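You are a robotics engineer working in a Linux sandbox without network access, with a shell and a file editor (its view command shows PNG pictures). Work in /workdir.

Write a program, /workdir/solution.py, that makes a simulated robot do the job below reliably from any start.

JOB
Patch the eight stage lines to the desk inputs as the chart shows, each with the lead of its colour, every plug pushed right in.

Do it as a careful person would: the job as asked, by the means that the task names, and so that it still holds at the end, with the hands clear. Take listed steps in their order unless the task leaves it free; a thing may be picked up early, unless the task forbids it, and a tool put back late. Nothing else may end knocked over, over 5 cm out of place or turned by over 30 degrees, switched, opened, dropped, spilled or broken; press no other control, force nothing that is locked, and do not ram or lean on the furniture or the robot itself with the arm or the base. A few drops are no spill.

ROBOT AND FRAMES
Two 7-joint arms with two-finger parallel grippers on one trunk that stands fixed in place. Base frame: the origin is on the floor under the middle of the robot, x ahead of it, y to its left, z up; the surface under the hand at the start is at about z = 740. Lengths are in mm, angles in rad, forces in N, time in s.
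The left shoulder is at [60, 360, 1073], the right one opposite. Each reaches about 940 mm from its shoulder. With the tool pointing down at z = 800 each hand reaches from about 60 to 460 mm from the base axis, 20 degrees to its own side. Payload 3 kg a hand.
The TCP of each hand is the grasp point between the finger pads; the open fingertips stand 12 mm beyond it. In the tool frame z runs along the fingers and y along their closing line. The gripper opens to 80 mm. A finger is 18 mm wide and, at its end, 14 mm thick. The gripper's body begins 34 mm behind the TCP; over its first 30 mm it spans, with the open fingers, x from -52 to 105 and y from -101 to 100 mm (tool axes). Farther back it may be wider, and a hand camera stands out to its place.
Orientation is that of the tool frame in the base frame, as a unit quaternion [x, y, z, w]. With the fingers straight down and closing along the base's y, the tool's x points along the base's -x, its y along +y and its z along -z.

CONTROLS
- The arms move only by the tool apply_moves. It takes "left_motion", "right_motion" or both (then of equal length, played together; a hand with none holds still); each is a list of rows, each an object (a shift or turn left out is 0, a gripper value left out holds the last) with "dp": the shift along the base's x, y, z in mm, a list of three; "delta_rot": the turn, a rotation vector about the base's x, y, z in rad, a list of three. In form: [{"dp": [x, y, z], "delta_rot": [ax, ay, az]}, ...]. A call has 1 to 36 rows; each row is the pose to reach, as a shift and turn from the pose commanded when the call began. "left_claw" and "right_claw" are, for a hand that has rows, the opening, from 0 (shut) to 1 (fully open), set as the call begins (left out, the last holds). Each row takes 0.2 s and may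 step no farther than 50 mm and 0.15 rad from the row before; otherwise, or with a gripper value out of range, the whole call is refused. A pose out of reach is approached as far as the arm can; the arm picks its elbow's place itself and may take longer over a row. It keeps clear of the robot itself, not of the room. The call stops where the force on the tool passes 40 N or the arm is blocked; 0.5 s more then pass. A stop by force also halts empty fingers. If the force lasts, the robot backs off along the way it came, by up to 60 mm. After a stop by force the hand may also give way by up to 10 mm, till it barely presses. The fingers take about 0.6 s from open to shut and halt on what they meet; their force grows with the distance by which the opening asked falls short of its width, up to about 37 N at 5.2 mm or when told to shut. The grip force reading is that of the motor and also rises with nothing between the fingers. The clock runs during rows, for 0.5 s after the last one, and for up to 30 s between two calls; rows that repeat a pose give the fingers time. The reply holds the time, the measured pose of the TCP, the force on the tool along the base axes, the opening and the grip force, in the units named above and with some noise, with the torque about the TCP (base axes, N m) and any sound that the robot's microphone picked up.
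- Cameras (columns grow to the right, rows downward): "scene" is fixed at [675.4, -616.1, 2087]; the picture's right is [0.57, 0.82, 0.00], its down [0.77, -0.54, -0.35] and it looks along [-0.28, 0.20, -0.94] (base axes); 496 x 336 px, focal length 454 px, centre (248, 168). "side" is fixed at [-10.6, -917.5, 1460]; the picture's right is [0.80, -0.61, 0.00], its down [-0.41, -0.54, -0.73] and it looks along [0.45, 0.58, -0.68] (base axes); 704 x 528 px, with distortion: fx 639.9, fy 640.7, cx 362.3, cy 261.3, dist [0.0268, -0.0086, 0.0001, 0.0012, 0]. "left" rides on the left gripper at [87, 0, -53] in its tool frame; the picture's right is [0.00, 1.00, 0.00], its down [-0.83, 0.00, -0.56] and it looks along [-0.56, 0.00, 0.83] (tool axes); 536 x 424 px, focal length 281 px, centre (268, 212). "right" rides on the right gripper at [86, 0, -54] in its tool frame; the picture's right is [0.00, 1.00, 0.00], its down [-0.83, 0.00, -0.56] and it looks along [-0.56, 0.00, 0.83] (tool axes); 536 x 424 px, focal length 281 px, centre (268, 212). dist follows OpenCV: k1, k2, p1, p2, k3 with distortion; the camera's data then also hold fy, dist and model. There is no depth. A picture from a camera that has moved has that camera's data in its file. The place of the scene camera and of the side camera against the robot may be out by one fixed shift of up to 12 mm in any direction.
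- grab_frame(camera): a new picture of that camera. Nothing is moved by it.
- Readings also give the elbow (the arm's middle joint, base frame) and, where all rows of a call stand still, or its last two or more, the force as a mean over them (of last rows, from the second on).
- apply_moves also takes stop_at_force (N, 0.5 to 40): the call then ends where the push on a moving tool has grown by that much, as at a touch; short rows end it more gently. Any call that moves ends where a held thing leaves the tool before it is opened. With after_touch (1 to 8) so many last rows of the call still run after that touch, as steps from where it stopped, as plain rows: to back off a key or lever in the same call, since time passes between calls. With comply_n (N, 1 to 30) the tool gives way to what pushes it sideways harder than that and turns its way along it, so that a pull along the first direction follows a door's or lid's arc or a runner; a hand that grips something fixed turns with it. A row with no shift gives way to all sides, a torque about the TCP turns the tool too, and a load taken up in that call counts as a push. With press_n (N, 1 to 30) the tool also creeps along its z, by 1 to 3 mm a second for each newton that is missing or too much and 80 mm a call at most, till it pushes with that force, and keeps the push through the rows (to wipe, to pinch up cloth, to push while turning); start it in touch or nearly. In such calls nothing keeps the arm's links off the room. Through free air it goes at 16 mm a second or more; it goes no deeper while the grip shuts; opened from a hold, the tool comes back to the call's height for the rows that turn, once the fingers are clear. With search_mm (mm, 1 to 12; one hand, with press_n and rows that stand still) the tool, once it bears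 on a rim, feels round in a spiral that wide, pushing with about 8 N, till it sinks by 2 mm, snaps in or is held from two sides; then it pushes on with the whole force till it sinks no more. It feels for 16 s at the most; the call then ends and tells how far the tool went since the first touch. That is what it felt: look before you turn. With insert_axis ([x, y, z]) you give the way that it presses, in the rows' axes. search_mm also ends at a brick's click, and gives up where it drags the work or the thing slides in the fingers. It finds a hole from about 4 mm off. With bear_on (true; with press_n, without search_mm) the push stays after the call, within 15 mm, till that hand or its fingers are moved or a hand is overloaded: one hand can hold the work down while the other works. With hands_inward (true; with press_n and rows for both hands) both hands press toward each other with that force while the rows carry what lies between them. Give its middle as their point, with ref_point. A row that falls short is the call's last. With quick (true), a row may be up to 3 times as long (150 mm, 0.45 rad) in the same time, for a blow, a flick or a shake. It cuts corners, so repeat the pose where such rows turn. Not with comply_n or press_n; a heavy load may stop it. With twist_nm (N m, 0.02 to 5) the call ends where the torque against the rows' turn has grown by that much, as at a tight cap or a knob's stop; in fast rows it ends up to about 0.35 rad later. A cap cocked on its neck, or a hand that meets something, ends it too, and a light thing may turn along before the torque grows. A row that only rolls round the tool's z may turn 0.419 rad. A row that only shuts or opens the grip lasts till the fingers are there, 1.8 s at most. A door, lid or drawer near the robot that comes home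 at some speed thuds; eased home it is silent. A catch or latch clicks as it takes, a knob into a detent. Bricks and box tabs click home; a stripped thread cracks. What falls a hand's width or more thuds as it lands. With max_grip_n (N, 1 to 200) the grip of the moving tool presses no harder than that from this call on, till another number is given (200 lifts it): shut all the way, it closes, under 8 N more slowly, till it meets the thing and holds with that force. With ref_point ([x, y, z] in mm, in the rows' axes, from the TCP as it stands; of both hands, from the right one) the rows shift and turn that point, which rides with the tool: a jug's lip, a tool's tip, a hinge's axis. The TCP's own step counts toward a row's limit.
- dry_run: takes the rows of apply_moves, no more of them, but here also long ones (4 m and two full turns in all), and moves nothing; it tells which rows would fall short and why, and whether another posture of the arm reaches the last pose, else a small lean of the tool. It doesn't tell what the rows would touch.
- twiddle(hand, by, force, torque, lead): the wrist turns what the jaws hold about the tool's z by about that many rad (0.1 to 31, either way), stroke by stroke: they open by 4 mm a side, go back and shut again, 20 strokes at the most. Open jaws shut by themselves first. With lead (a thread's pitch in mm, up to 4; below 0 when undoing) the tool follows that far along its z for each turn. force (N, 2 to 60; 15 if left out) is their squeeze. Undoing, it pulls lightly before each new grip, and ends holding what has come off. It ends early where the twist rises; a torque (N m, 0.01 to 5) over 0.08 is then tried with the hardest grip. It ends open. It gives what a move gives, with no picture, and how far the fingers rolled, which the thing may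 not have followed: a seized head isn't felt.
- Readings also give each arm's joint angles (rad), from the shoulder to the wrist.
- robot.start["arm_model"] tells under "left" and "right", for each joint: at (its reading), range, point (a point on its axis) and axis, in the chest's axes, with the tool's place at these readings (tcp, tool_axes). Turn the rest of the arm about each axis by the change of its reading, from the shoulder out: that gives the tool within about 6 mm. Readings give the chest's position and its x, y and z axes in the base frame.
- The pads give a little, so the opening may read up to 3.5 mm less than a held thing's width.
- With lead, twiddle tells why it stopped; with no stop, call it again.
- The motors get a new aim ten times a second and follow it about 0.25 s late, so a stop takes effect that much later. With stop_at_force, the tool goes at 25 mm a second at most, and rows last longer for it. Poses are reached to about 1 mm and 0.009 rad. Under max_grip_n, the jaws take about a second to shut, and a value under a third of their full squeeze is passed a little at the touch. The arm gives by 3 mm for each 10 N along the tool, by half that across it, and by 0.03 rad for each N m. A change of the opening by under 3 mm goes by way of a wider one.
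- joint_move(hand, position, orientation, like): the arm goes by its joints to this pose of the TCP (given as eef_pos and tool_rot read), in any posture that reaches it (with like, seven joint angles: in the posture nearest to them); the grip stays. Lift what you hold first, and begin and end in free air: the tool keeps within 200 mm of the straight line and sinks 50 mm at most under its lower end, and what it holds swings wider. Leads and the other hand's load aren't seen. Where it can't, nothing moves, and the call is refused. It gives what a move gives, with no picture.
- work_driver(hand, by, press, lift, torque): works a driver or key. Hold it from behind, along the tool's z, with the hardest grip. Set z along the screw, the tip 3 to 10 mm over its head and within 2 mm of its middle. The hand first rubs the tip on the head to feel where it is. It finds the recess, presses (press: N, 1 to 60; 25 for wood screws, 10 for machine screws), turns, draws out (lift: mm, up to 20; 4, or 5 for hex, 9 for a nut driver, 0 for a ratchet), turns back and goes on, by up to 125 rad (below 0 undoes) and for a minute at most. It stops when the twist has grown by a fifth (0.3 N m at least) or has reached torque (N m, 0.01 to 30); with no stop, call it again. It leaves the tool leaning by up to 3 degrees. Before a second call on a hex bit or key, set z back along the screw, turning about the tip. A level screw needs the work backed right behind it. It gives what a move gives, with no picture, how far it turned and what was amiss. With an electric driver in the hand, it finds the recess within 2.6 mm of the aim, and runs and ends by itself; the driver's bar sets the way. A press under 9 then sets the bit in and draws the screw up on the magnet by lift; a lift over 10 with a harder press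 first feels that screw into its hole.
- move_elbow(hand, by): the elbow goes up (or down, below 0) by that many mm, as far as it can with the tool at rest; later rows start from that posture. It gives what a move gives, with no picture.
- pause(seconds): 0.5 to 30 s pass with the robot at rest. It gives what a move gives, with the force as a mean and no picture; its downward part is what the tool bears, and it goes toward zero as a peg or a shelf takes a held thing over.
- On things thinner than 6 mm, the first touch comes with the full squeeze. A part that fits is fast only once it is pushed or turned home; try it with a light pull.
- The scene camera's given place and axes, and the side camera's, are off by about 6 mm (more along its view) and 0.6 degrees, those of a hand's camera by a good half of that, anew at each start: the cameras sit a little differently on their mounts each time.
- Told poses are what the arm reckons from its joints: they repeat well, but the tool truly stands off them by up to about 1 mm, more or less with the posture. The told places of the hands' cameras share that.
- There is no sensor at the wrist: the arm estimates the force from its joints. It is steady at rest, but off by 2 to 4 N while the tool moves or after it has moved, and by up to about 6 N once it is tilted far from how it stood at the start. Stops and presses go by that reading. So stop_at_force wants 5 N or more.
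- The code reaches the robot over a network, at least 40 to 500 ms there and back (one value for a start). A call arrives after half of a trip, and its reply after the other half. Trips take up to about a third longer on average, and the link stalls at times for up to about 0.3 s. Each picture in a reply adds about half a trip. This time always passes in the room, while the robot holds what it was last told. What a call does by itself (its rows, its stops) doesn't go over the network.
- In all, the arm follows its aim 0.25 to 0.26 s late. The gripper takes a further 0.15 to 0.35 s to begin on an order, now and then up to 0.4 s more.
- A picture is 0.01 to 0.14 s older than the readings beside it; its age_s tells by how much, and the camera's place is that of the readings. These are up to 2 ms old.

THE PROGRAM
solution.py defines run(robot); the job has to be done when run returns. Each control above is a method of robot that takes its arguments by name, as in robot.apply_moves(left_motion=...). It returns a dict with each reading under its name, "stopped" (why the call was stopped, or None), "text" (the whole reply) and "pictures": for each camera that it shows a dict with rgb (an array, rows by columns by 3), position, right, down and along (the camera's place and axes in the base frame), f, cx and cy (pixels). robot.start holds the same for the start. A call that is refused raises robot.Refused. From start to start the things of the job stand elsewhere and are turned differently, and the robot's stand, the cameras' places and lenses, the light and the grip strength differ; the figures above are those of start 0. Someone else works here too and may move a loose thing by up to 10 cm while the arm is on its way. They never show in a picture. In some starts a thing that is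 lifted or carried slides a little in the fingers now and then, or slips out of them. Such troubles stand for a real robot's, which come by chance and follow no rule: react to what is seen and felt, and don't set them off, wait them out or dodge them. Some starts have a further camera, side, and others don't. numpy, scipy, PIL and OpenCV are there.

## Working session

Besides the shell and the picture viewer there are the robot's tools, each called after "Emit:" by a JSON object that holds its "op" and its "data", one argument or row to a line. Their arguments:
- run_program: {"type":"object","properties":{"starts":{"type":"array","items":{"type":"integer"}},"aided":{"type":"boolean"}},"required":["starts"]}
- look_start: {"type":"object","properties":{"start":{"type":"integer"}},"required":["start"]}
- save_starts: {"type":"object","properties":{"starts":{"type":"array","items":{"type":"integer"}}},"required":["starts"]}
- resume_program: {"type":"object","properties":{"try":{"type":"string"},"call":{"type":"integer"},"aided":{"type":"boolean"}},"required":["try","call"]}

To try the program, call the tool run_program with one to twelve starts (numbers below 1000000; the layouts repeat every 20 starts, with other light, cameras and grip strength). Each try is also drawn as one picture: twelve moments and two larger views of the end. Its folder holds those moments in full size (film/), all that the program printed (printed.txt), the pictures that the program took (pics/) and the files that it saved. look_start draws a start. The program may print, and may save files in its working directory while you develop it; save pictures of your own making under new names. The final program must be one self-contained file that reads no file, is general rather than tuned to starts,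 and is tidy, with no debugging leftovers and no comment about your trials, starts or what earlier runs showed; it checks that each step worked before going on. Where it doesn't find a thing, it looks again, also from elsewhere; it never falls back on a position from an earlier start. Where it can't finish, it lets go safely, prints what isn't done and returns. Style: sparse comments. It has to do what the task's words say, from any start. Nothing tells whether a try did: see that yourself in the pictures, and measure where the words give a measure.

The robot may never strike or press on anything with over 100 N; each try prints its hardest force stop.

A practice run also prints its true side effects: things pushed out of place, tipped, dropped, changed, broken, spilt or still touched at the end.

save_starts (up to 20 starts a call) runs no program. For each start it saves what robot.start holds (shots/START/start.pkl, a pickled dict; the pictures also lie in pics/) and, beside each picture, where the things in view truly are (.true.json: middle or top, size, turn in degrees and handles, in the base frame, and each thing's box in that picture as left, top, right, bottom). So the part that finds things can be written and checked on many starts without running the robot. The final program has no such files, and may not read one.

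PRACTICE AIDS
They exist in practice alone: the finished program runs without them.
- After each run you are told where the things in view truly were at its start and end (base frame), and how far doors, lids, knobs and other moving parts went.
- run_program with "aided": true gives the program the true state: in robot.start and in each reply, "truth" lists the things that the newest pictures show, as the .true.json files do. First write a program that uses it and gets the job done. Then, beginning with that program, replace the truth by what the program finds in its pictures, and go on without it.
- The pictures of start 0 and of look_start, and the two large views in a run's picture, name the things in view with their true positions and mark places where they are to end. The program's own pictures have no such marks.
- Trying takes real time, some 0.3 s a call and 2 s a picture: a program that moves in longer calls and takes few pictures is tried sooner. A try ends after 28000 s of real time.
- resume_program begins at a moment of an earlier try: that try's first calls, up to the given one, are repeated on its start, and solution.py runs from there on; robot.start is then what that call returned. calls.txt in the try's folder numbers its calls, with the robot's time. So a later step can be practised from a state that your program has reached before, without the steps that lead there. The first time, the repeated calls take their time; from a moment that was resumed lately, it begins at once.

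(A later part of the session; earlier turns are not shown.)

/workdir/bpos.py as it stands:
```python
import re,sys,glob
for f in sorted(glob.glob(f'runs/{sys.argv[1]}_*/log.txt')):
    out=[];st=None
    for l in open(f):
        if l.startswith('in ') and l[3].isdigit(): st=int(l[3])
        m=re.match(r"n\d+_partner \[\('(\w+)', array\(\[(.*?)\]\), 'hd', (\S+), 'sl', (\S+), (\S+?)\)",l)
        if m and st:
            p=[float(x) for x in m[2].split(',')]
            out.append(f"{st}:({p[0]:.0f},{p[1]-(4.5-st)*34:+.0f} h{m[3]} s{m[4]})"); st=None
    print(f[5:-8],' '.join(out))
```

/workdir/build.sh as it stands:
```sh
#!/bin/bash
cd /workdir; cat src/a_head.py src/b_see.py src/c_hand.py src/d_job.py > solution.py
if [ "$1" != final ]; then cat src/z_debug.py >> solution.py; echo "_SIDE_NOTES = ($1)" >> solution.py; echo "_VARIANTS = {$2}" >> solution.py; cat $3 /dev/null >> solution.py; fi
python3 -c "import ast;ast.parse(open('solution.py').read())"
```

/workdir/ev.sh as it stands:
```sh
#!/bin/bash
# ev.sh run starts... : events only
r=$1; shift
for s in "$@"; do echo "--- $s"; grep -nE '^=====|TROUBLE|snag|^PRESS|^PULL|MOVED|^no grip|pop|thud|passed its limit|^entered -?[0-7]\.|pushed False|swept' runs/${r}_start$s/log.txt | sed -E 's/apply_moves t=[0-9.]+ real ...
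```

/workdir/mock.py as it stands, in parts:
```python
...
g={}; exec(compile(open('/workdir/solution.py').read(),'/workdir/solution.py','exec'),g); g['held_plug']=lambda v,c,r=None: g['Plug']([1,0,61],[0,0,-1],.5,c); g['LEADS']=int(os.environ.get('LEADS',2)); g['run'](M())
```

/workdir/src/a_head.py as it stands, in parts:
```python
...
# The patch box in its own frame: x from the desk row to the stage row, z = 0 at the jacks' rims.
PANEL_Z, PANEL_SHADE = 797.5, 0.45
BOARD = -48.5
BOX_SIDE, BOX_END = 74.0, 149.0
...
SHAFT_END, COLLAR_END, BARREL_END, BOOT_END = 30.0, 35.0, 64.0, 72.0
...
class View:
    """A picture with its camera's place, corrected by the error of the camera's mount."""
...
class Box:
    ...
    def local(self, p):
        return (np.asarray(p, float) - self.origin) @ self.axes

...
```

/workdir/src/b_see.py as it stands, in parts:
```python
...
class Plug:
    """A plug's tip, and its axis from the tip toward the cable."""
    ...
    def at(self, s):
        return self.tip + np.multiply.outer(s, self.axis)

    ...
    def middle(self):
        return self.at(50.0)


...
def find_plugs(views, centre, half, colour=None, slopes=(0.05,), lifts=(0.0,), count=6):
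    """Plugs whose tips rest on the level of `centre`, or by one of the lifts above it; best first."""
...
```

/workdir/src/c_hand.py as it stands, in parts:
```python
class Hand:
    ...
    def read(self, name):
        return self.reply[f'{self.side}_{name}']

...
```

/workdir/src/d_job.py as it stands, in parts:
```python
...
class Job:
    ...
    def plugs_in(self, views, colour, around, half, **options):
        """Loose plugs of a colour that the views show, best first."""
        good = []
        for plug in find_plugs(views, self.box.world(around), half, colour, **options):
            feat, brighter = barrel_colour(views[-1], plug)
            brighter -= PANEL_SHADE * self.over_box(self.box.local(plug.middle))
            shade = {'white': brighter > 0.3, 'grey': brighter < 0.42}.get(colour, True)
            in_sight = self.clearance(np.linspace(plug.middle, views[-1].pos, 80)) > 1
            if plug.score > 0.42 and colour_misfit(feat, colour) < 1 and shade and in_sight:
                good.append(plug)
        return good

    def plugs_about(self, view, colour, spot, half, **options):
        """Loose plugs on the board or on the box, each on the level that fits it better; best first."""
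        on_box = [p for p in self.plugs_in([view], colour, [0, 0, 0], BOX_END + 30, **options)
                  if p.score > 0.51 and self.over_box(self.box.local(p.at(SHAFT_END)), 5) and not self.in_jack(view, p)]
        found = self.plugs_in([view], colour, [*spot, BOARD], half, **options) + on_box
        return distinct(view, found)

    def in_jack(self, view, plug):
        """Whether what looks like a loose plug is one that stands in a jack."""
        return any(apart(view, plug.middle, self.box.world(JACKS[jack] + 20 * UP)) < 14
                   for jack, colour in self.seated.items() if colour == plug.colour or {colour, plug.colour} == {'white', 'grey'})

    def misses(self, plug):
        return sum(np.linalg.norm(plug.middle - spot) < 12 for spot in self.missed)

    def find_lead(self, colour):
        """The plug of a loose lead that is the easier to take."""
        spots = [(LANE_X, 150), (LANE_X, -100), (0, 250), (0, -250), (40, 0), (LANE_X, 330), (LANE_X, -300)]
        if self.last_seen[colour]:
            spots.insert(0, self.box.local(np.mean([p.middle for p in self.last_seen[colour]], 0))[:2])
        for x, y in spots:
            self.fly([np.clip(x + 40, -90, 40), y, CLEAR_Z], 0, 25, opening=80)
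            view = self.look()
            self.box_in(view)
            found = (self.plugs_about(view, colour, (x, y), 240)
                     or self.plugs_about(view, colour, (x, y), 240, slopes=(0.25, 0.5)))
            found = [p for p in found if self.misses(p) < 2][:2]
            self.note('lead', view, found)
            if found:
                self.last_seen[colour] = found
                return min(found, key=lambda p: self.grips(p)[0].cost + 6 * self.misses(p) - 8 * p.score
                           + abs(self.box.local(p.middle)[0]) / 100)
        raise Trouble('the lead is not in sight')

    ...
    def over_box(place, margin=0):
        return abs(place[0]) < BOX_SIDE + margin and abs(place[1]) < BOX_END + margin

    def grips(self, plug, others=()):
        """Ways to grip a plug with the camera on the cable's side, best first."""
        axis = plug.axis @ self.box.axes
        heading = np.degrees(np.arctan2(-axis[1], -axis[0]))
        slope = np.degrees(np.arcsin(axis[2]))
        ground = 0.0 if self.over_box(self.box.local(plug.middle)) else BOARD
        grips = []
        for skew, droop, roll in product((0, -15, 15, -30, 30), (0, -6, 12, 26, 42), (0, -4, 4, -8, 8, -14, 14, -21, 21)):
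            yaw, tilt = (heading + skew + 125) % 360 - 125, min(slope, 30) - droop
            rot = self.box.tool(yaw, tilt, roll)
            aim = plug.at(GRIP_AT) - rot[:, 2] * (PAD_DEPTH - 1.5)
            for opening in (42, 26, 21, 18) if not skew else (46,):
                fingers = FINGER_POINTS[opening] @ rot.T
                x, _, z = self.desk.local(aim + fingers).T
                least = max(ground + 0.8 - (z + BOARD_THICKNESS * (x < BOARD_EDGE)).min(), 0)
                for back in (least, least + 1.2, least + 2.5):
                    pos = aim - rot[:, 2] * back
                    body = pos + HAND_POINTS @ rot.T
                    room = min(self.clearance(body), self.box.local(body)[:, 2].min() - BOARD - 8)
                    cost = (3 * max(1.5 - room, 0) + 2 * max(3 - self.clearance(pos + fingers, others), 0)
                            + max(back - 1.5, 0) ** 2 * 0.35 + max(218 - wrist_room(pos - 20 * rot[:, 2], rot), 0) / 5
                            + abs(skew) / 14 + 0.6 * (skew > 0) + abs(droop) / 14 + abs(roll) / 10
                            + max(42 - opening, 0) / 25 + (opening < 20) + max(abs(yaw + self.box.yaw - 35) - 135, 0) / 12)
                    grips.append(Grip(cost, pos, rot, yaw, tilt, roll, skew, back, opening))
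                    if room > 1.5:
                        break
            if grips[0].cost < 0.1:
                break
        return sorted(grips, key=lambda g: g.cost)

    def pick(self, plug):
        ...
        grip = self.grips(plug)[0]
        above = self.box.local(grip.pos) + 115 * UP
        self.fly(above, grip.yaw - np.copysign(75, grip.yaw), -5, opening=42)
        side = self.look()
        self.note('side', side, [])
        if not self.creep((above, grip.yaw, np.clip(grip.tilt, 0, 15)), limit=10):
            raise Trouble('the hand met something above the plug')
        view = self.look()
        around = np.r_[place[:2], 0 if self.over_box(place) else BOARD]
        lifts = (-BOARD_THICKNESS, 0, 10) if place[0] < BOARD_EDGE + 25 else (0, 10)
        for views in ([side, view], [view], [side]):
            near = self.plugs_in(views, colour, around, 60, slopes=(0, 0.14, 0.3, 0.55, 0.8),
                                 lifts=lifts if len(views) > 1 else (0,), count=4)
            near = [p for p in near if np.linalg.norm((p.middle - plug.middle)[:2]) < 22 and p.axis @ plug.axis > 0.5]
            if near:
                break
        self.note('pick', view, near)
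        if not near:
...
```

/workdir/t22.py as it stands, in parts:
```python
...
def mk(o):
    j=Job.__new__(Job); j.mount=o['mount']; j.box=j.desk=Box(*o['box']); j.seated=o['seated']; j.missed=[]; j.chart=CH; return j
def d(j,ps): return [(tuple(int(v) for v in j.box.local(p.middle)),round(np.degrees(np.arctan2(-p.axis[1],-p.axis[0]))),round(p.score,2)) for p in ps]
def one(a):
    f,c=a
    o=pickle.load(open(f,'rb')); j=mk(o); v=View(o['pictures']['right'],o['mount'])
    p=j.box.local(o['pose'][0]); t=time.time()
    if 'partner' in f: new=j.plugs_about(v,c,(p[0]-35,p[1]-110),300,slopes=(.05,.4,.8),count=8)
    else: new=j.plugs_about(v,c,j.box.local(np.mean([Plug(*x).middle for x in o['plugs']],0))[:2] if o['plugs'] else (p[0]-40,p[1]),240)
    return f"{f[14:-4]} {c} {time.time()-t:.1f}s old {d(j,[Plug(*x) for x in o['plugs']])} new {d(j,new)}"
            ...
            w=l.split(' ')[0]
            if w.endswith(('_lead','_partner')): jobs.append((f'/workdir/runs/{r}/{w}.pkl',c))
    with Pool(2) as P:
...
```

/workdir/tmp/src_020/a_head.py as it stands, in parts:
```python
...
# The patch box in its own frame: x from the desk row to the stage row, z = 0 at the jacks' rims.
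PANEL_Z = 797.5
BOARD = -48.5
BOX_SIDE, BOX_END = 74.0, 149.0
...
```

```bash
cd /workdir && sed -i "s/round(p.score,2)) for p in ps\]/round(p.score,2))+((round(float(barrel_colour(j.v,p)[1]),2),) if p.colour=='grey' else ()) for p in ps]/; s/v=View(o\['pictures'\]\['right'\],o\['mount'\])/v=j.v=View(o['pictures']['right'],o['mount'])/; s/if w.endswith(('_lead','_partner')):/if w.endswith(('_lead','_partner')) and c in os.environ.get('C',c):/" t22.py && C=grey python3 t22.py 020_start41 020_start42 020_start45 020_start46 016_start0 016_start3 016_start16 016_start13 018_start22 018_start20 018_start24 018_start27 | sed -E 's/0[0-9]+_start//; s/[ ,]+/ /g; s/ grey.*new//' | cut -c1-250
```

```text
41/n112_lead [((167 -215 -41) 90 0.53 0.03) ((131 -229 -41) 90 0.52 0.04)]
41/n116_partner [((-127 90 -39) 76 0.5 0.17) ((-15 212 -28) -122 0.46 -0.06) ((-15 185 -40) 56 0.44 0.2)]
42/n033_lead [((0 -234 -39) 90 0.55 0.15) ((39 -234 -39) 88 0.52 0.13) ((-133 -211 -39) -36 0.44 -0.01)]
42/n038_partner [((-125 121 -39) 124 0.51 0.15)]
45/n027_lead [((0 -234 -39) 91 0.53 0.16) ((38 -234 -39) 90 0.53 0.14)]
45/n031_partner [((118 -48 -41) -68 0.62 0.38) ((-177 57 -41) 171 0.59 0.23) ((43 -172 -25) 128 0.48 -0.48) ((-228 79 -40) 87 0.46 -1.63)]
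46/n027_lead [((37 -234 -39) 88 0.58 0.19) ((49 15 7) 107 0.57 0.34) ((0 -234 -39) 89 0.55 0.19) ((-125 -212 -40) -135 0.43 -0.06)]
46/n031_partner [((-175 52 -39) 173 0.58 0.22) ((124 -99 -41) -92 0.58 0.4) ((63 -21 24) 85 0.55 0.27) ((28 -190 -40) -23 0.53 -0.05) ((97 -109 -27) -59 0.51 -0.06) ((-227 106 -40) 82 0.47 -1.64)]
0/n071_lead [((44 -18 8) 52 0.57 -0.19) ((-43 -56 7) 144 0.53 -0.02) ((37 -234 -39) 89 0.51 0.12) ((0 -234 -39) 90 0.5 0.1)]
0/n076_partner [((55 -48 7) 68 0.56 -0.71) ((104 -59 -25) -67 0.56 0.38) ((-183 47 -40) 113 0.54 0.16) ((85 -244 -24) -115 0.44 0.06)]
0/n079_partner [((117 -68 -41) 106 0.56 0.41) ((55 -48 7) 68 0.56 -0.71) ((-181 47 -27) 116 0.54 0.14)]
0/n082_partner [((-184 47 -40) 113 0.56 0.11) ((105 -59 -25) -65 0.56 0.38) ((59 -46 7) -85 0.55 -0.71)]
0/n085_partner [((-182 47 -27) 115 0.55 0.09) ((56 -48 7) 69 0.55 -0.72) ((117 -69 -40) 100 0.55 0.38) ((37 -178 -24) -174 0.44 0.01)]
0/n088_partner [((57 -49 7) 70 0.56 -0.71) ((-184 48 -40) 113 0.55 0.16) ((117 -69 -41) 100 0.55 0.38)]
0/n091_partner [((56 -48 7) 71 0.56 -0.7) ((117 -68 -41) 105 0.56 0.42) ((-184 48 -41) 113 0.55 0.14)]
3/n034_lead [((26 21 7) 115 0.57 0.69) ((0 -234 -39) 89 0.56 0.19) ((-10 -71 8) -4 0.55 -0.09) ((37 -234 -39) 90 0.51 0.11)]
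3/n041_partner [((-129 122 -39) 108 0.55 0.2) ((99 -250 -41) -120 0.48 0.28) ((76 -208 -26) 146 0.47 -0.44) ((-121 -229 -41) -82 0.45 0.23)]
3/n044_partner [((-129 122 -40) 109 0.55 0.2) ((99 -245 -41) -116 0.48 0.3)]
16/n039_lead [((38 -234 -39) 90 0.55 0.17) ((-40 -53 7) 134 0.53 -0.02) ((1 -235 -40) 88 0.53 0.09) ((-133 -210 -39) -39 0.43 0.03)]
16/n044_partner [((120 -74 -41) -90 0.66 0.36) ((-130 128 -39) 108 0.57 0.2) ((59 -185 -9) 139 0.51 -0.18) ((97 -251 -40) -120 0.48 0.33)]
16/n047_partner [((119 -74 -40) -95 0.67 0.35) ((-130 128 -39) 108 0.56 0.18) ((97 -250 -40) -118 0.49 0.3) ((59 -185 -9) 143 0.49 -0.18)]
16/n050_partner [((120 -75 -40) -95 0.66 0.35) ((-130 128 -40) 108 0.57 0.18) ((97 -259 -39) -159 0.49 0.05) ((56 -177 -26) -64 0.45 -0.43) ((25 -170 -9) -169 0.43 -0.02)]
13/n031_lead [((37 -234 -40) 88 0.56 0.1) ((0 -234 -40) 88 0.55 0.11) ((-42 -45 7) 139 0.54 -0.08) ((47 13 7) 84 0.52 0.09)]
13/n040_partner [((-179 32 -27) 123 0.63 0.11) ((92 -36 -10) 22 0.61 0.17) ((56 -40 8) -68 0.57 0.03) ((-1 -104 9) -21 0.57 -0.95) ((-228 83 -40) 93 0.53 -1.13) ((84 -217 -26) 123 0.5 0.28)]
22/n068_lead [((14 -69 7) -172 0.53 -0.66) ((-40 -54 8) 126 0.52 -0.16) ((0 -234 -39) 90 0.51 0.08) ((37 -233 -39) 88 0.5 0.08)]
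22/n078_partner [((-132 126 -39) 103 0.52 0.13) ((27 -29 8) -55 0.52 -0.04) ((89 -97 -9) -37 0.45 -0.25)]
20/n063_lead [((-41 -51 8) 131 0.55 -0.04) ((45 -16 7) 47 0.55 -0.29) ((37 -233 -39) 90 0.54 0.12) ((0 -233 -40) 89 0.51 0.07) ((-134 -210 -39) -39 0.42 0.03)]
20/n069_partner [((1 18 7) 21 0.55 -0.06) ((119 0 -41) -97 0.55 0.19) ((-129 129 -40) 109 0.54 0.14) ((20 30 40) -34 0.52 0.51) ((102 -21 -26) 24 0.49 0.14) ((101 15 -26) -32 0.47 0.16)]
24/n059_lead [((-41 -51 7) 138 0.57 -0.06) ((0 -233 -40) 91 0.55 0.18) ((-25 -41 7) -86 0.53 0.03) ((38 -233 -39) 88 0.53 0.15)]
24/n064_partner [((-133 127 -40) 109 0.57 0.18) ((-8 -117 8) -72 0.52 -0.76) ((71 -206 -10) 99 0.47 0.15) ((-228 75 -40) 82 0.46 -1.71) ((114 -91 -40) -50 0.45 0.32) ((40 -179 -26) 151 0.44 -0.03)]
27/n073_lead [((0 -234 -39) 89 0.51 0.12) ((37 -233 -39) 88 0.48 0.09)]
27/n082_partner [((55 -41 8) -68 0.52 -0.6) ((-120 131 -39) 123 0.52 0.23) ((44 -185 -25) 119 0.45 -0.36)]
```

```bash
cd /workdir && cat > tmp/edit3.py <<'E'
p='src/d_job.py'; s=open(p).read()
def rep(a,b,n=1):
    global s
    assert s.count(a)==n,(a,s.count(a))
    s=s.replace(a,b)
rep("""            brighter -= PANEL_SHADE * self.over_box(self.box.local(plug.middle))
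            shade = {'white': brighter > 0.3, 'grey': brighter < 0.42}.get(colour, True)
""","""            white, grey = (0.8, (0.42, 0.9)) if self.on_box(plug) else (0.3, (-0.6, 0.42))
            shade = {'white': brighter > white, 'grey': grey[0] < brighter < grey[1]}.get(colour, True)
""")
rep("""                  if p.score > 0.51 and self.over_box(self.box.local(p.at(SHAFT_END)), 5) and not self.in_jack(view, p)]""",
"""                  if p.score > 0.51 and self.on_box(p) and not self.in_jack(view, p)]""")
rep("""    def in_jack(self, view, plug):""","""    def on_box(self, plug):
        place = self.box.local(plug.at(SHAFT_END + 5))
        return self.over_box(place, 5) and place[2] > BOARD / 4

    def in_jack(self, view, plug):""")
rep("""            found = [p for p in found if self.misses(p) < 2][:2]
""","""            found = sorted((p for p in found if self.misses(p) < 2), key=lambda p: 0.08 * self.on_box(p) - p.score)[:2]
""")
rep("""        ground = 0.0 if self.over_box(self.box.local(plug.middle)) else BOARD
""","""        ground = 0.0 if self.on_box(plug) else BOARD
""")
rep("""        around = np.r_[place[:2], 0 if self.over_box(place) else BOARD]
""","""        around = np.r_[place[:2], 0 if self.on_box(plug) else BOARD]
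""")
rep("""                           + abs(self.box.local(p.middle)[0]) / 100)""","""                           + 2 * self.on_box(p) + abs(self.box.local(p.middle)[0]) / 100)""")
open(p,'w').write(s)
p='src/a_head.py'; s=open(p).read()
rep("PANEL_Z, PANEL_SHADE = 797.5, 0.45\n","PANEL_Z = 797.5\n")
open(p,'w').write(s)
E
python3 tmp/edit3.py && ./build.sh "" "" && python3 mock.py 006_start0 009_start0 016_start0 2>&1 | tail -5; tail -5 tmp/mock/log.txt | cut -c1-200; cat > t23.py <<'E'
import sys; sys.argv=sys.argv[:1]
exec(open('/workdir/t22.py').read().split("if __name__")[0])
for f,c in (('020_start41/n073_pick','yellow'),('020_start41/n077_pick','yellow'),('020_start41/n030_pick','blue'),('020_start41/n015_pick','white'),('020_start42/n007_pick','white'),('020_start41/n007_pick','white')):
    o=pickle.load(open(f'/workdir/runs/{f}.pkl','rb')); j=mk(o); v=View(o['pictures']['right'],o['mount']); p=Plug(*o['plugs'][0])
    others=[q for q in find_plugs([v],np.r_[p.middle[:2],j.box.origin[2]+BOARD],70) if q.score>.52 and np.linalg.norm((q.middle-p.middle)[:2])>14]
    t=time.time(); g=j.grips(p,others)
    print(f,d(j,[p]+others),round(time.time()-t,1),[(round(x.cost,1),np.round(x[3:]).tolist()) for x in g[:2]])
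o=pickle.load(open('/workdir/runs/020_start41/n034_lead.pkl','rb')); j=mk(o); v=View(o['pictures']['right'],o['mount'])
for p in j.plugs_about(v,'blue',(-80,0),240): print(d(j,[p]),j.on_box(p),[(round(x.cost,1),np.round(x[3:]).tolist()) for x in j.grips(p)[:2]])
E
python3 t23.py
```

```text
Not done: the red, orange, yellow, green, purple, grey lead.
real 18
n108_inspect []
    stands 7 0.92 2.5
    stands 8 1.67 1.5
n109_end []
    #563 apply_moves t=0.0 real=18 rows=6 p=[-60.  -0. 280.] F=[0.0, 0.0, 0.0] w=80.0 q=[-0.1, -0.9, -0.1, 2.8, -0.1, 1.3, -0.1] heard: snap
020_start41/n073_pick [((-146, 167, -41), -112, 0.62), ((-173, 157, -41), -103, 0.65)] 0.1 [(np.float64(5.6), [-92.0, -1.0, 4.0, 0.0, 3.0, 18.0]), (np.float64(5.8), [-92.0, -1.0, 0.0, 0.0, 3.0, 18.0])]
020_start41/n077_pick [((-173, 157, -41), -103, 0.63), ((-145, 167, -41), -112, 0.61)] 0.1 [(np.float64(5.5), [-82.0, 6.0, 4.0, 0.0, 1.0, 21.0]), (np.float64(5.9), [-82.0, -0.0, 4.0, 0.0, 0.0, 42.0])]
020_start41/n030_pick [((-102, 75, -41), 103, 0.53)] 0.1 [(np.float64(16.6), [103.0, 0.0, -14.0, 0.0, 7.0, 21.0]), (np.float64(17.8), [103.0, 0.0, -14.0, 0.0, 7.0, 18.0])]
020_start41/n015_pick [((-101, -23, -41), 112, 0.63)] 0.1 [(np.float64(19.3), [112.0, 0.0, -8.0, 0.0, 5.0, 26.0]), (np.float64(19.7), [112.0, 6.0, -8.0, 0.0, 5.0, 21.0])]
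020_start42/n007_pick [((-100, 62, -31), 104, 0.63)] 0.1 [(np.float64(8.8), [104.0, 23.0, -8.0, 0.0, 2.0, 18.0]), (np.float64(9.3), [104.0, 23.0, -8.0, 0.0, 1.0, 18.0])]
020_start41/n007_pick [((-177, -83, -40), -156, 0.6)] 0.1 [(np.float64(14.0), [219.0, -11.0, 8.0, 15.0, 3.0, 46.0]), (np.float64(14.1), [174.0, 3.0, 4.0, -30.0, 2.0, 46.0])]
[((-76, -68, 7), -63, 0.64)] True [(np.float64(3.9), [-43.0, 1.0, -4.0, 0.0, 3.0, 42.0]), (np.float64(4.0), [-43.0, 1.0, -4.0, 0.0, 3.0, 26.0])]
[((-101, 11, -41), 50, 0.55)] False [(np.float64(16.0), [71.0, 0.0, -14.0, 0.0, 7.0, 18.0]), (np.float64(16.9), [71.0, -12.0, -8.0, 0.0, 6.0, 18.0])]
```

```bash
cd /workdir && ./build.sh "" "49: dict(UNDER_A_LOOP=Style(-90,0,85,-30)), 50: dict(UNDER_A_LOOP=Style(-100,-60,85,-30)), 51: dict(UNDER_A_LOOP=Style(-110,-60,40,-40))" && tail -2 solution.py && cp -r src tmp/src_021
```

```text
_SIDE_NOTES = ()
_VARIANTS = {49: dict(UNDER_A_LOOP=Style(-90,0,85,-30)), 50: dict(UNDER_A_LOOP=Style(-100,-60,85,-30)), 51: dict(UNDER_A_LOOP=Style(-110,-60,40,-40))}
```

Emit:
{"op": "run_program", "data": {
  "starts": [48,49,50,51]
}}

```text
start 48: the program ran to its end; ended at 1297 s after 503 calls; force stops 0; side effects: none; picture: runs/021_start48/film.png
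truly, at the start (base frame, mm): red patch lead middle [373.0, -638.0, 752.0]; red plug middle [354.0, -541.0, 756.0], turned 0.0 degrees; red plug middle [392.0, -541.0, 756.0], turned -180.0 degrees; orange patch lead middle [528.0, -2.0, 752.0]; orange plug middle [510.0, -99.0, 756.0], turned -179.0 degrees; orange plug middle [548.0, -99.0, 756.0], turned -1.0 degrees; green patch lead middle [608.0, -637.0, 752.0]; green plug middle [588.0, -541.0, 756.0], turned -2.0 degrees; green plug middle [626.0, -541.0, 756.0], turned -1.0 degrees; purple patch lead middle [452.0, -637.0, 752.0]; purple plug middle [432.0, -541.0, 756.0], turned -180.0 degrees; purple plug middle [470.0, -541.0, 756.0], turned 0.0 degrees; blue patch lead middle [607.0, -2.0, 752.0]; blue plug middle [588.0, -99.0, 756.0], turned 0.0 degrees; blue plug middle [626.0, -99.0, 756.0], turned -180.0 degrees; yellow patch lead middle [372.0, -2.0, 752.0]
truly, at the end (base frame, mm): red patch lead middle [529.0, -247.0, 857.0]; red plug middle [538.0, -201.0, 803.0], turned 85.0 degrees; red plug middle [482.0, -235.0, 803.0], turned 125.0 degrees; orange patch lead middle [488.0, -242.0, 866.0]; orange plug middle [482.0, -201.0, 803.0], turned -85.0 degrees; orange plug middle [539.0, -235.0, 803.0], turned 80.0 degrees; green patch lead middle [524.0, -289.0, 847.0]; green plug middle [482.0, -337.0, 803.0], turned 164.0 degrees; green plug middle [538.0, -269.0, 803.0], turned -95.0 degrees; purple patch lead middle [493.0, -321.0, 854.0]; purple plug middle [538.0, -303.0, 803.0], turned -103.0 degrees; purple plug middle [482.0, -269.0, 803.0], turned 126.0 degrees; blue patch lead middle [500.0, -349.0, 827.0]; blue plug middle [482.0, -405.0, 803.0], turned -56.0 degrees; blue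 plug middle [538.0, -337.0, 804.0], turned 113.0 degrees; yellow patch lead middle [532.0, -352.0, 846.0]
All eight leads are patched.
real 3041

start 49: the program ran to its end; ended at 1765 s after 732 calls; force stops 2, the hardest at 41 N; side effects: none; picture: runs/021_start49/film.png
truly, at the start (base frame, mm): red patch lead middle [373.0, -588.0, 752.0]; red plug middle [354.0, -491.0, 756.0], turned 0.0 degrees; red plug middle [392.0, -491.0, 756.0], turned -180.0 degrees; orange patch lead middle [528.0, 48.0, 752.0]; orange plug middle [510.0, -49.0, 756.0], turned -179.0 degrees; orange plug middle [548.0, -49.0, 756.0], turned -1.0 degrees; green patch lead middle [608.0, -587.0, 752.0]; green plug middle [588.0, -491.0, 756.0], turned -2.0 degrees; green plug middle [626.0, -491.0, 756.0], turned -1.0 degrees; purple patch lead middle [452.0, -587.0, 752.0]; purple plug middle [432.0, -491.0, 756.0], turned -180.0 degrees; purple plug middle [470.0, -491.0, 756.0], turned 0.0 degrees; blue patch lead middle [607.0, 48.0, 752.0]; blue plug middle [588.0, -49.0, 756.0], turned 0.0 degrees; blue plug middle [626.0, -49.0, 756.0], turned -180.0 degrees; yellow patch lead middle [372.0, 48.0, 752.0]
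truly, at the end (base frame, mm): red patch lead middle [503.0, -161.0, 836.0]; red plug middle [525.0, -133.0, 804.0], turned 80.0 degrees; red plug middle [471.0, -170.0, 805.0], turned 83.0 degrees; orange patch lead middle [484.0, -171.0, 854.0]; orange plug middle [469.0, -136.0, 803.0], turned -82.0 degrees; orange plug middle [527.0, -167.0, 803.0], turned 142.0 degrees; green patch lead middle [520.0, -222.0, 847.0]; green plug middle [476.0, -272.0, 803.0], turned 135.0 degrees; green plug middle [529.0, -201.0, 803.0], turned -64.0 degrees; purple patch lead middle [487.0, -257.0, 857.0]; purple plug middle [530.0, -235.0, 803.0], turned -101.0 degrees; purple plug middle [473.0, -204.0, 803.0], turned 130.0 degrees; blue patch lead middle [487.0, -281.0, 843.0]; blue plug middle [479.0, -340.0, 803.0], turned -55.0 degrees; blue plug middle [532.0, -269.0, 803.0], turned 115.0 degrees; yellow patch lead middle [525.0, -280.0, 840.0]
All eight leads are patched.
real 5105

start 50: the program ran to its end; ended at 1610 s after 621 calls; force stops 3, the hardest at 45 N; side effects: none; picture: runs/021_start50/film.png
truly, at the start (base frame, mm): red patch lead middle [323.0, -538.0, 752.0]; red plug middle [304.0, -441.0, 756.0], turned 0.0 degrees; red plug middle [342.0, -441.0, 756.0], turned -180.0 degrees; orange patch lead middle [478.0, 98.0, 752.0]; orange plug middle [460.0, 1.0, 756.0], turned -179.0 degrees; orange plug middle [498.0, 1.0, 756.0], turned -1.0 degrees; green patch lead middle [558.0, -537.0, 752.0]; green plug middle [538.0, -441.0, 756.0], turned -2.0 degrees; green plug middle [576.0, -441.0, 756.0], turned -1.0 degrees; purple patch lead middle [402.0, -538.0, 752.0]; purple plug middle [382.0, -441.0, 756.0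], turned -180.0 degrees; purple plug middle [420.0, -441.0, 756.0], turned 0.0 degrees; blue patch lead middle [557.0, 98.0, 752.0]; blue plug middle [538.0, 1.0, 756.0], turned 0.0 degrees; blue plug middle [576.0, 1.0, 756.0], turned -180.0 degrees; yellow patch lead middle [322.0, 98.0, 752.0]
truly, at the end (base frame, mm): red patch lead middle [476.0, -160.0, 863.0]; red plug middle [489.0, -101.0, 803.0], turned 85.0 degrees; red plug middle [433.0, -135.0, 803.0], turned 126.0 degrees; orange patch lead middle [436.0, -142.0, 862.0]; orange plug middle [433.0, -101.0, 803.0], turned -84.0 degrees; orange plug middle [489.0, -135.0, 803.0], turned 79.0 degrees; green patch lead middle [476.0, -188.0, 836.0]; green plug middle [433.0, -237.0, 803.0], turned 133.0 degrees; green plug middle [489.0, -169.0, 803.0], turned -59.0 degrees; purple patch lead middle [442.0, -216.0, 846.0]; purple plug middle [489.0, -203.0, 803.0], turned -101.0 degrees; purple plug middle [433.0, -169.0, 803.0], turned 95.0 degrees; blue patch lead middle [476.0, -294.0, 850.0]; blue plug middle [433.0, -305.0, 803.0], turned -55.0 degrees; blue plug middle [489.0, -237.0, 803.0], turned -35.0 degrees; yellow patch lead middle [485.0, -245.0, 838.0]
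All eight leads are patched.
real 3924

start 51: the program ran to its end; ended at 1716 s after 647 calls; force stops 0; side effects: none; picture: runs/021_start51/film.png
truly, at the start (base frame, mm): red patch lead middle [321.0, -541.0, 752.0]; red plug middle [302.0, -444.0, 756.0], turned 0.0 degrees; red plug middle [341.0, -444.0, 756.0], turned -180.0 degrees; orange patch lead middle [478.0, 94.0, 752.0]; orange plug middle [459.0, -3.0, 756.0], turned -179.0 degrees; orange plug middle [497.0, -3.0, 756.0], turned -1.0 degrees; green patch lead middle [556.0, -541.0, 752.0]; green plug middle [536.0, -445.0, 756.0], turned -2.0 degrees; green plug middle [574.0, -445.0, 756.0], turned -1.0 degrees; purple patch lead middle [400.0, -541.0, 752.0]; purple plug middle [381.0, -444.0, 756.0], turned -180.0 degrees; purple plug middle [418.0, -444.0, 756.0], turned 0.0 degrees; blue patch lead middle [556.0, 94.0, 752.0]; blue plug middle [537.0, -3.0, 756.0], turned 0.0 degrees; blue plug middle [575.0, -3.0, 756.0], turned -180.0 degrees; yellow patch lead middle [322.0, 94.0, 752.0]
truly, at the end (base frame, mm): red patch lead middle [440.0, -97.0, 845.0]; red plug middle [488.0, -104.0, 803.0], turned -65.0 degrees; red plug middle [432.0, -138.0, 803.0], turned 95.0 degrees; orange patch lead middle [443.0, -151.0, 852.0]; orange plug middle [432.0, -104.0, 803.0], turned -84.0 degrees; orange plug middle [488.0, -138.0, 803.0], turned 79.0 degrees; green patch lead middle [481.0, -215.0, 840.0]; green plug middle [432.0, -240.0, 803.0], turned 135.0 degrees; green plug middle [488.0, -172.0, 803.0], turned -67.0 degrees; purple patch lead middle [434.0, -219.0, 829.0]; purple plug middle [488.0, -206.0, 803.0], turned -102.0 degrees; purple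 plug middle [432.0, -172.0, 803.0], turned 97.0 degrees; blue patch lead middle [446.0, -256.0, 822.0]; blue plug middle [432.0, -308.0, 803.0], turned -87.0 degrees; blue plug middle [488.0, -240.0, 803.0], turned 112.0 degrees; yellow patch lead middle [475.0, -251.0, 827.0]
All eight leads are patched.
real 4833
```

```bash
cd /workdir && python3 bpos.py 021; W=75 ./ev.sh 021 48 49 50 51 | cut -c1-1100
```

```text
021_start48 8:(-112,+173 h115 s20) 7:(-120,+139 h105 s2) 4:(-123,+163 h121 s20) 6:(-135,+168 h111 s5) 5:(-128,+177 h109 s6) 3:(-138,+143 h112 s2) 2:(-99,+168 h141 s4) 1:(-134,+130 h112 s2)
021_start49 8:(-175,+96 h174 s20) 7:(-178,+106 h126 s23) 4:(-119,+160 h119 s23) 6:(-179,+115 h121 s23) 5:(-118,+166 h109 s6) 3:(-130,+139 h111 s2) 2:(-93,+180 h137 s5) 1:(-116,+104 h170 s1)
021_start50 8:(-177,+74 h179 s6) 8:(-110,+94 h120 s4) 7:(-110,+159 h133 s5) 4:(-118,+157 h126 s24) 6:(-128,+177 h109 s5) 5:(-120,+169 h111 s7) 3:(-132,+162 h118 s2) 2:(-95,+167 h140 s3) 1:(-180,+129 h121 s21)
021_start51 8:(-143,+129 h139 s2) 7:(-119,+165 h112 s-1) 4:(-169,+73 h-178 s25) 6:(-129,+176 h109 s5) 5:(-120,+161 h116 s5) 3:(-120,+166 h108 s1) 2:(-124,+169 h112 s1) 1:(-120,+164 h104 s0)
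--- 48

11:===== white | 79:n009_snag [] [ 25.8 -88.7 73.4] | 
88:===== blue | 
159:===== yellow | 223:entered 2.9 | 229:entered 0.6 | 235:entered -0.6 | 238:pushed False [ 0.1 -0.4 25.8] [-10.8, -2.9, 27.0] | 
247:===== grey | 318:n037_snag [] [ 28.5 -118.8 68.2] | 
325:===== green | 397:n047_snag [] [24.5 40.7 80.2] | 
404:===== purple | 
475:===== red | 
546:===== orange | 
617:===== inspection | 
--- 49

11:===== white | 
83:===== blue | 112:entered 4.4 | 118:entered -0.9 | 
164:===== yellow | 
235:===== grey | 299:pushed False [ 0.1 -0.2 27.5] [-7.3, -0.7, 23.9] | 310:n038_swept [] 90 | 314:pushed False [-0.7 -0.4 29.3] [-6.4, 1.5, 23.2] | 325:n041_swept [] 270 | 329:pushed False [-1. -0.4 28.3] [-7.9, 0.5, 25.9] | 340:n044_swept [] 0 | 344:pushed False [-0.5 -0.5 28.3] [-7.1, 0.7, 26.9] | 355:n047_swept [] 180 | 359:pushed False [-0.9 0.2 27.8] [-7.5, -1.7, 25.7] | 370:n050_swept [] 45 | 374:pushed False [-0.6 -0.5 28. ] [-8.9, 0.4, 27.4] | 385:n053_swept [] 225 | 389:pushed False [-0.5 -0.9 28.1] [-7.0, 0.6, 25.0] | 398:n054_snag [] [ 26.1 -119.6 67.9] | 408:PRESS H 5.0 | 
422:===== green | 494:n066_snag [] [23.6 42. 85.8] | 
501:===== purple | 530:entered 1.9 | 536:entered -0.8 | 542:entered 1.2 | 
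585:===== red | 614:entered 1.5 | 620:entered -1.2 | 
665:===== orange | 689:n091_snag [] [-84.9 124.7 61.2] | 691:n092_snag [] [-85.2 125.4 62.2] | 694:n093_snag [] [-85.8 122.6 63.7] | 697:n094_snag [] [-86.1 120.7 62.5] | 700:n095_snag [] [-83.5 125.7 63.5] | 703:n096_snag [] [-131. 124.4 66.3] | 706:n097_snag [] [-49.9 124.8 66.5] | 716:entered -7.1 | 720:BOX MOVED [-8. 11. 0.] 2.5121345193211937 | 723:entered -5.1 | 727:BOX MOVED [-7.8 16.3 0. ] 2.760227538711934 | 730:entered 2.2 | 738:n101_snag [] [-31.8 130.3 75.8] | 774: #600 rows=8 p=[28. 86. 46.1] F=[-7.5, -5.5, 5.9] w=12.6 stop7 passed i | 775:pushed False [ 1.6 -0.3 16.1] [-7.5, -5.5, 5.9] | 782:n109_swept [] 90 | 785: #608 rows=8 p=[29.3 86.4 46.2] F=[-7.1, -3.2, 5.8] w=12.6 stop7 passed | 786:pushed False [-1.4 -0.5 18.9] [-7.1, -3.2, 5.8] | 793:n112_swept [] 270 | 797:pushed False [ 1.4 0.5 15.1] [-4.2, -2.6, 4.8] | 804:n115_swept [] 0 | 808:pushed False [ 0.2 0.6 16.7] [-4.1, 2.2, -1.2] | 815:n118_swept [] 180 | 824:PULL H | 835:entered -1.1 | 843:pushed False [-0.9 -1.4 27.4] [-6.1, 0.7, 24.1] | 854:n123_swept [] 90 | 856:entered 1.3 | 862:entered -0.3 | 870:pushed Fal
890:===== inspection | 943:PRESS 2 16.0 | 953:n141_snag [] [-28.3 82.1 62.6] | 956:n142_snag [] [-28.5 79.8 63.9] | 959:n143_snag [] [-28.4 80.5 63.4] | 
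--- 50

11:===== white | 56:no grip Grip(cost=np.float64(9.467914222985353), pos=([ 290.6, -262.5, 7 | 59:n008_TROUBLE [] the plug lies where the hand cannot grip it | 62:PULL 8 | 68: #60 rows=16 p=[ -27.6 -119.1 82.6] F=[-2.9, 0.0, -2.2] w=13.0 heard: po | 
120:===== blue | 
191:===== yellow | 262:n030_snag [] [ 29.2 -49.5 66.3] | 
269:===== grey | 338:n040_snag [] [ 26.9 -119.5 69.7] | 341:n041_snag [] [ 24.8 -119.9 71.2] | 
350:===== green | 417: #328 rows=2 p=[28.5 53. 30.3] F=[-3.5, 0.8, 3.6] w=13.0 stop2 passed i | 418:pushed False [-0.6 0.3 31.9] [-3.5, 0.8, 3.6] | 429:n053_swept [] 90 | 435:pushed False [-2.5 -1. 33.7] [-8.4, -0.5, 29.8] | 446:n056_swept [] 270 | 452:pushed False [-2.3 -0.8 34.8] [-9.6, 2.1, 25.3] | 463:n059_swept [] 0 | 467:pushed False [-0.3 -1. 28.6] [-6.6, -2.5, 23.6] | 478:n062_swept [] 180 | 483: #382 rows=2 p=[30.1 52.6 30.7] F=[-4.4, -1.3, 4.5] w=13.0 heard: snap  | 489:n063_snag [] [29. 50.8 61.3] | 492:n064_snag [] [29.6 49.3 67.9] | 502:PRESS C 4.5 | 
524:===== purple | 536: #422 rows=1 p=[ -40.8 -240.8 -35.9] F=[-3.0, 1.5, -1.1] w=16.4 stop1 p | 
596:===== red | 
664:===== orange | 
735:===== inspection | 782:PRESS C 0.0 | 792:n102_snag [] [27.1 47.8 65.5] | 795:n103_snag [] [ 28.9 47. 131.4] | 
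--- 51

11:===== white | 75:entered 2.1 | 81:entered -0.2 | 90:pushed False [ 3.4 0.1 32.1] [-5.9, -0.3, 23.9] | 101:n013_swept [] 90 | 
110:===== blue | 
181:===== yellow | 247:pushed False [ 1.4 -0.3 27.2] [-6.0, -2.4, 26.0] | 
256:===== grey | 325:n038_snag [] [ 27.2 -119.3 64.9] | 
332:===== green | 364:pushed False [-0.3 0.8 33.1] [-4.4, -0.9, 34.4] | 375:n046_swept [] 90 | 379:pushed False [-0.4 0.3 31.9] [-3.4, -5.5, 24.0] | 390:n049_swept [] 270 | 392:entered -0.4 | 398:entered 0.7 | 404:entered 0.9 | 407:pushed False [-0.5 0.3 32. ] [-4.1, -1.5, 24.5] | 418:n054_swept [] 0 | 420:entered 0.5 | 428:pushed False [-0.5 0.1 27.9] [-0.6, -0.1, 8.0] | 439:n058_swept [] 180 | 443:pushed False [-0.7 0.1 28.2] [-1.0, -1.4, 7.3] | 454:n061_swept [] 45 | 459:pushed False [-1.4 0.5 34.1] [-1.8, -2.6, 29.5] | 470:n064_swept [] 225 | 472:entered 1.7 | 480:pushed False [-0.1 -0.2 31.1] [-0.4, -3.1, 25.0] | 
522:===== purple | 
593:===== red | 
663:===== orange | 734:PULL 5 | 748:pushed False [-0.7 -0.5 31.8] [-7.9, -2.3, 27.6] | 759:n097_swept [] 90 | 764:pushed False [-0.3 0.3 30.3] [-9.5, 0.5, 30.0] | 775:n100_swept [] 270 | 779:pushed False [-0.6 0.1 29. ] [-6.2, -1.5, 23.3] | 790:n103_swept [] 0 | 794:pushed False [-0.7 0.1 25.8] [-3.3, 1.0, 5.9] | 805:n106_swept [] 180 | 
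815:===== inspection | 
```

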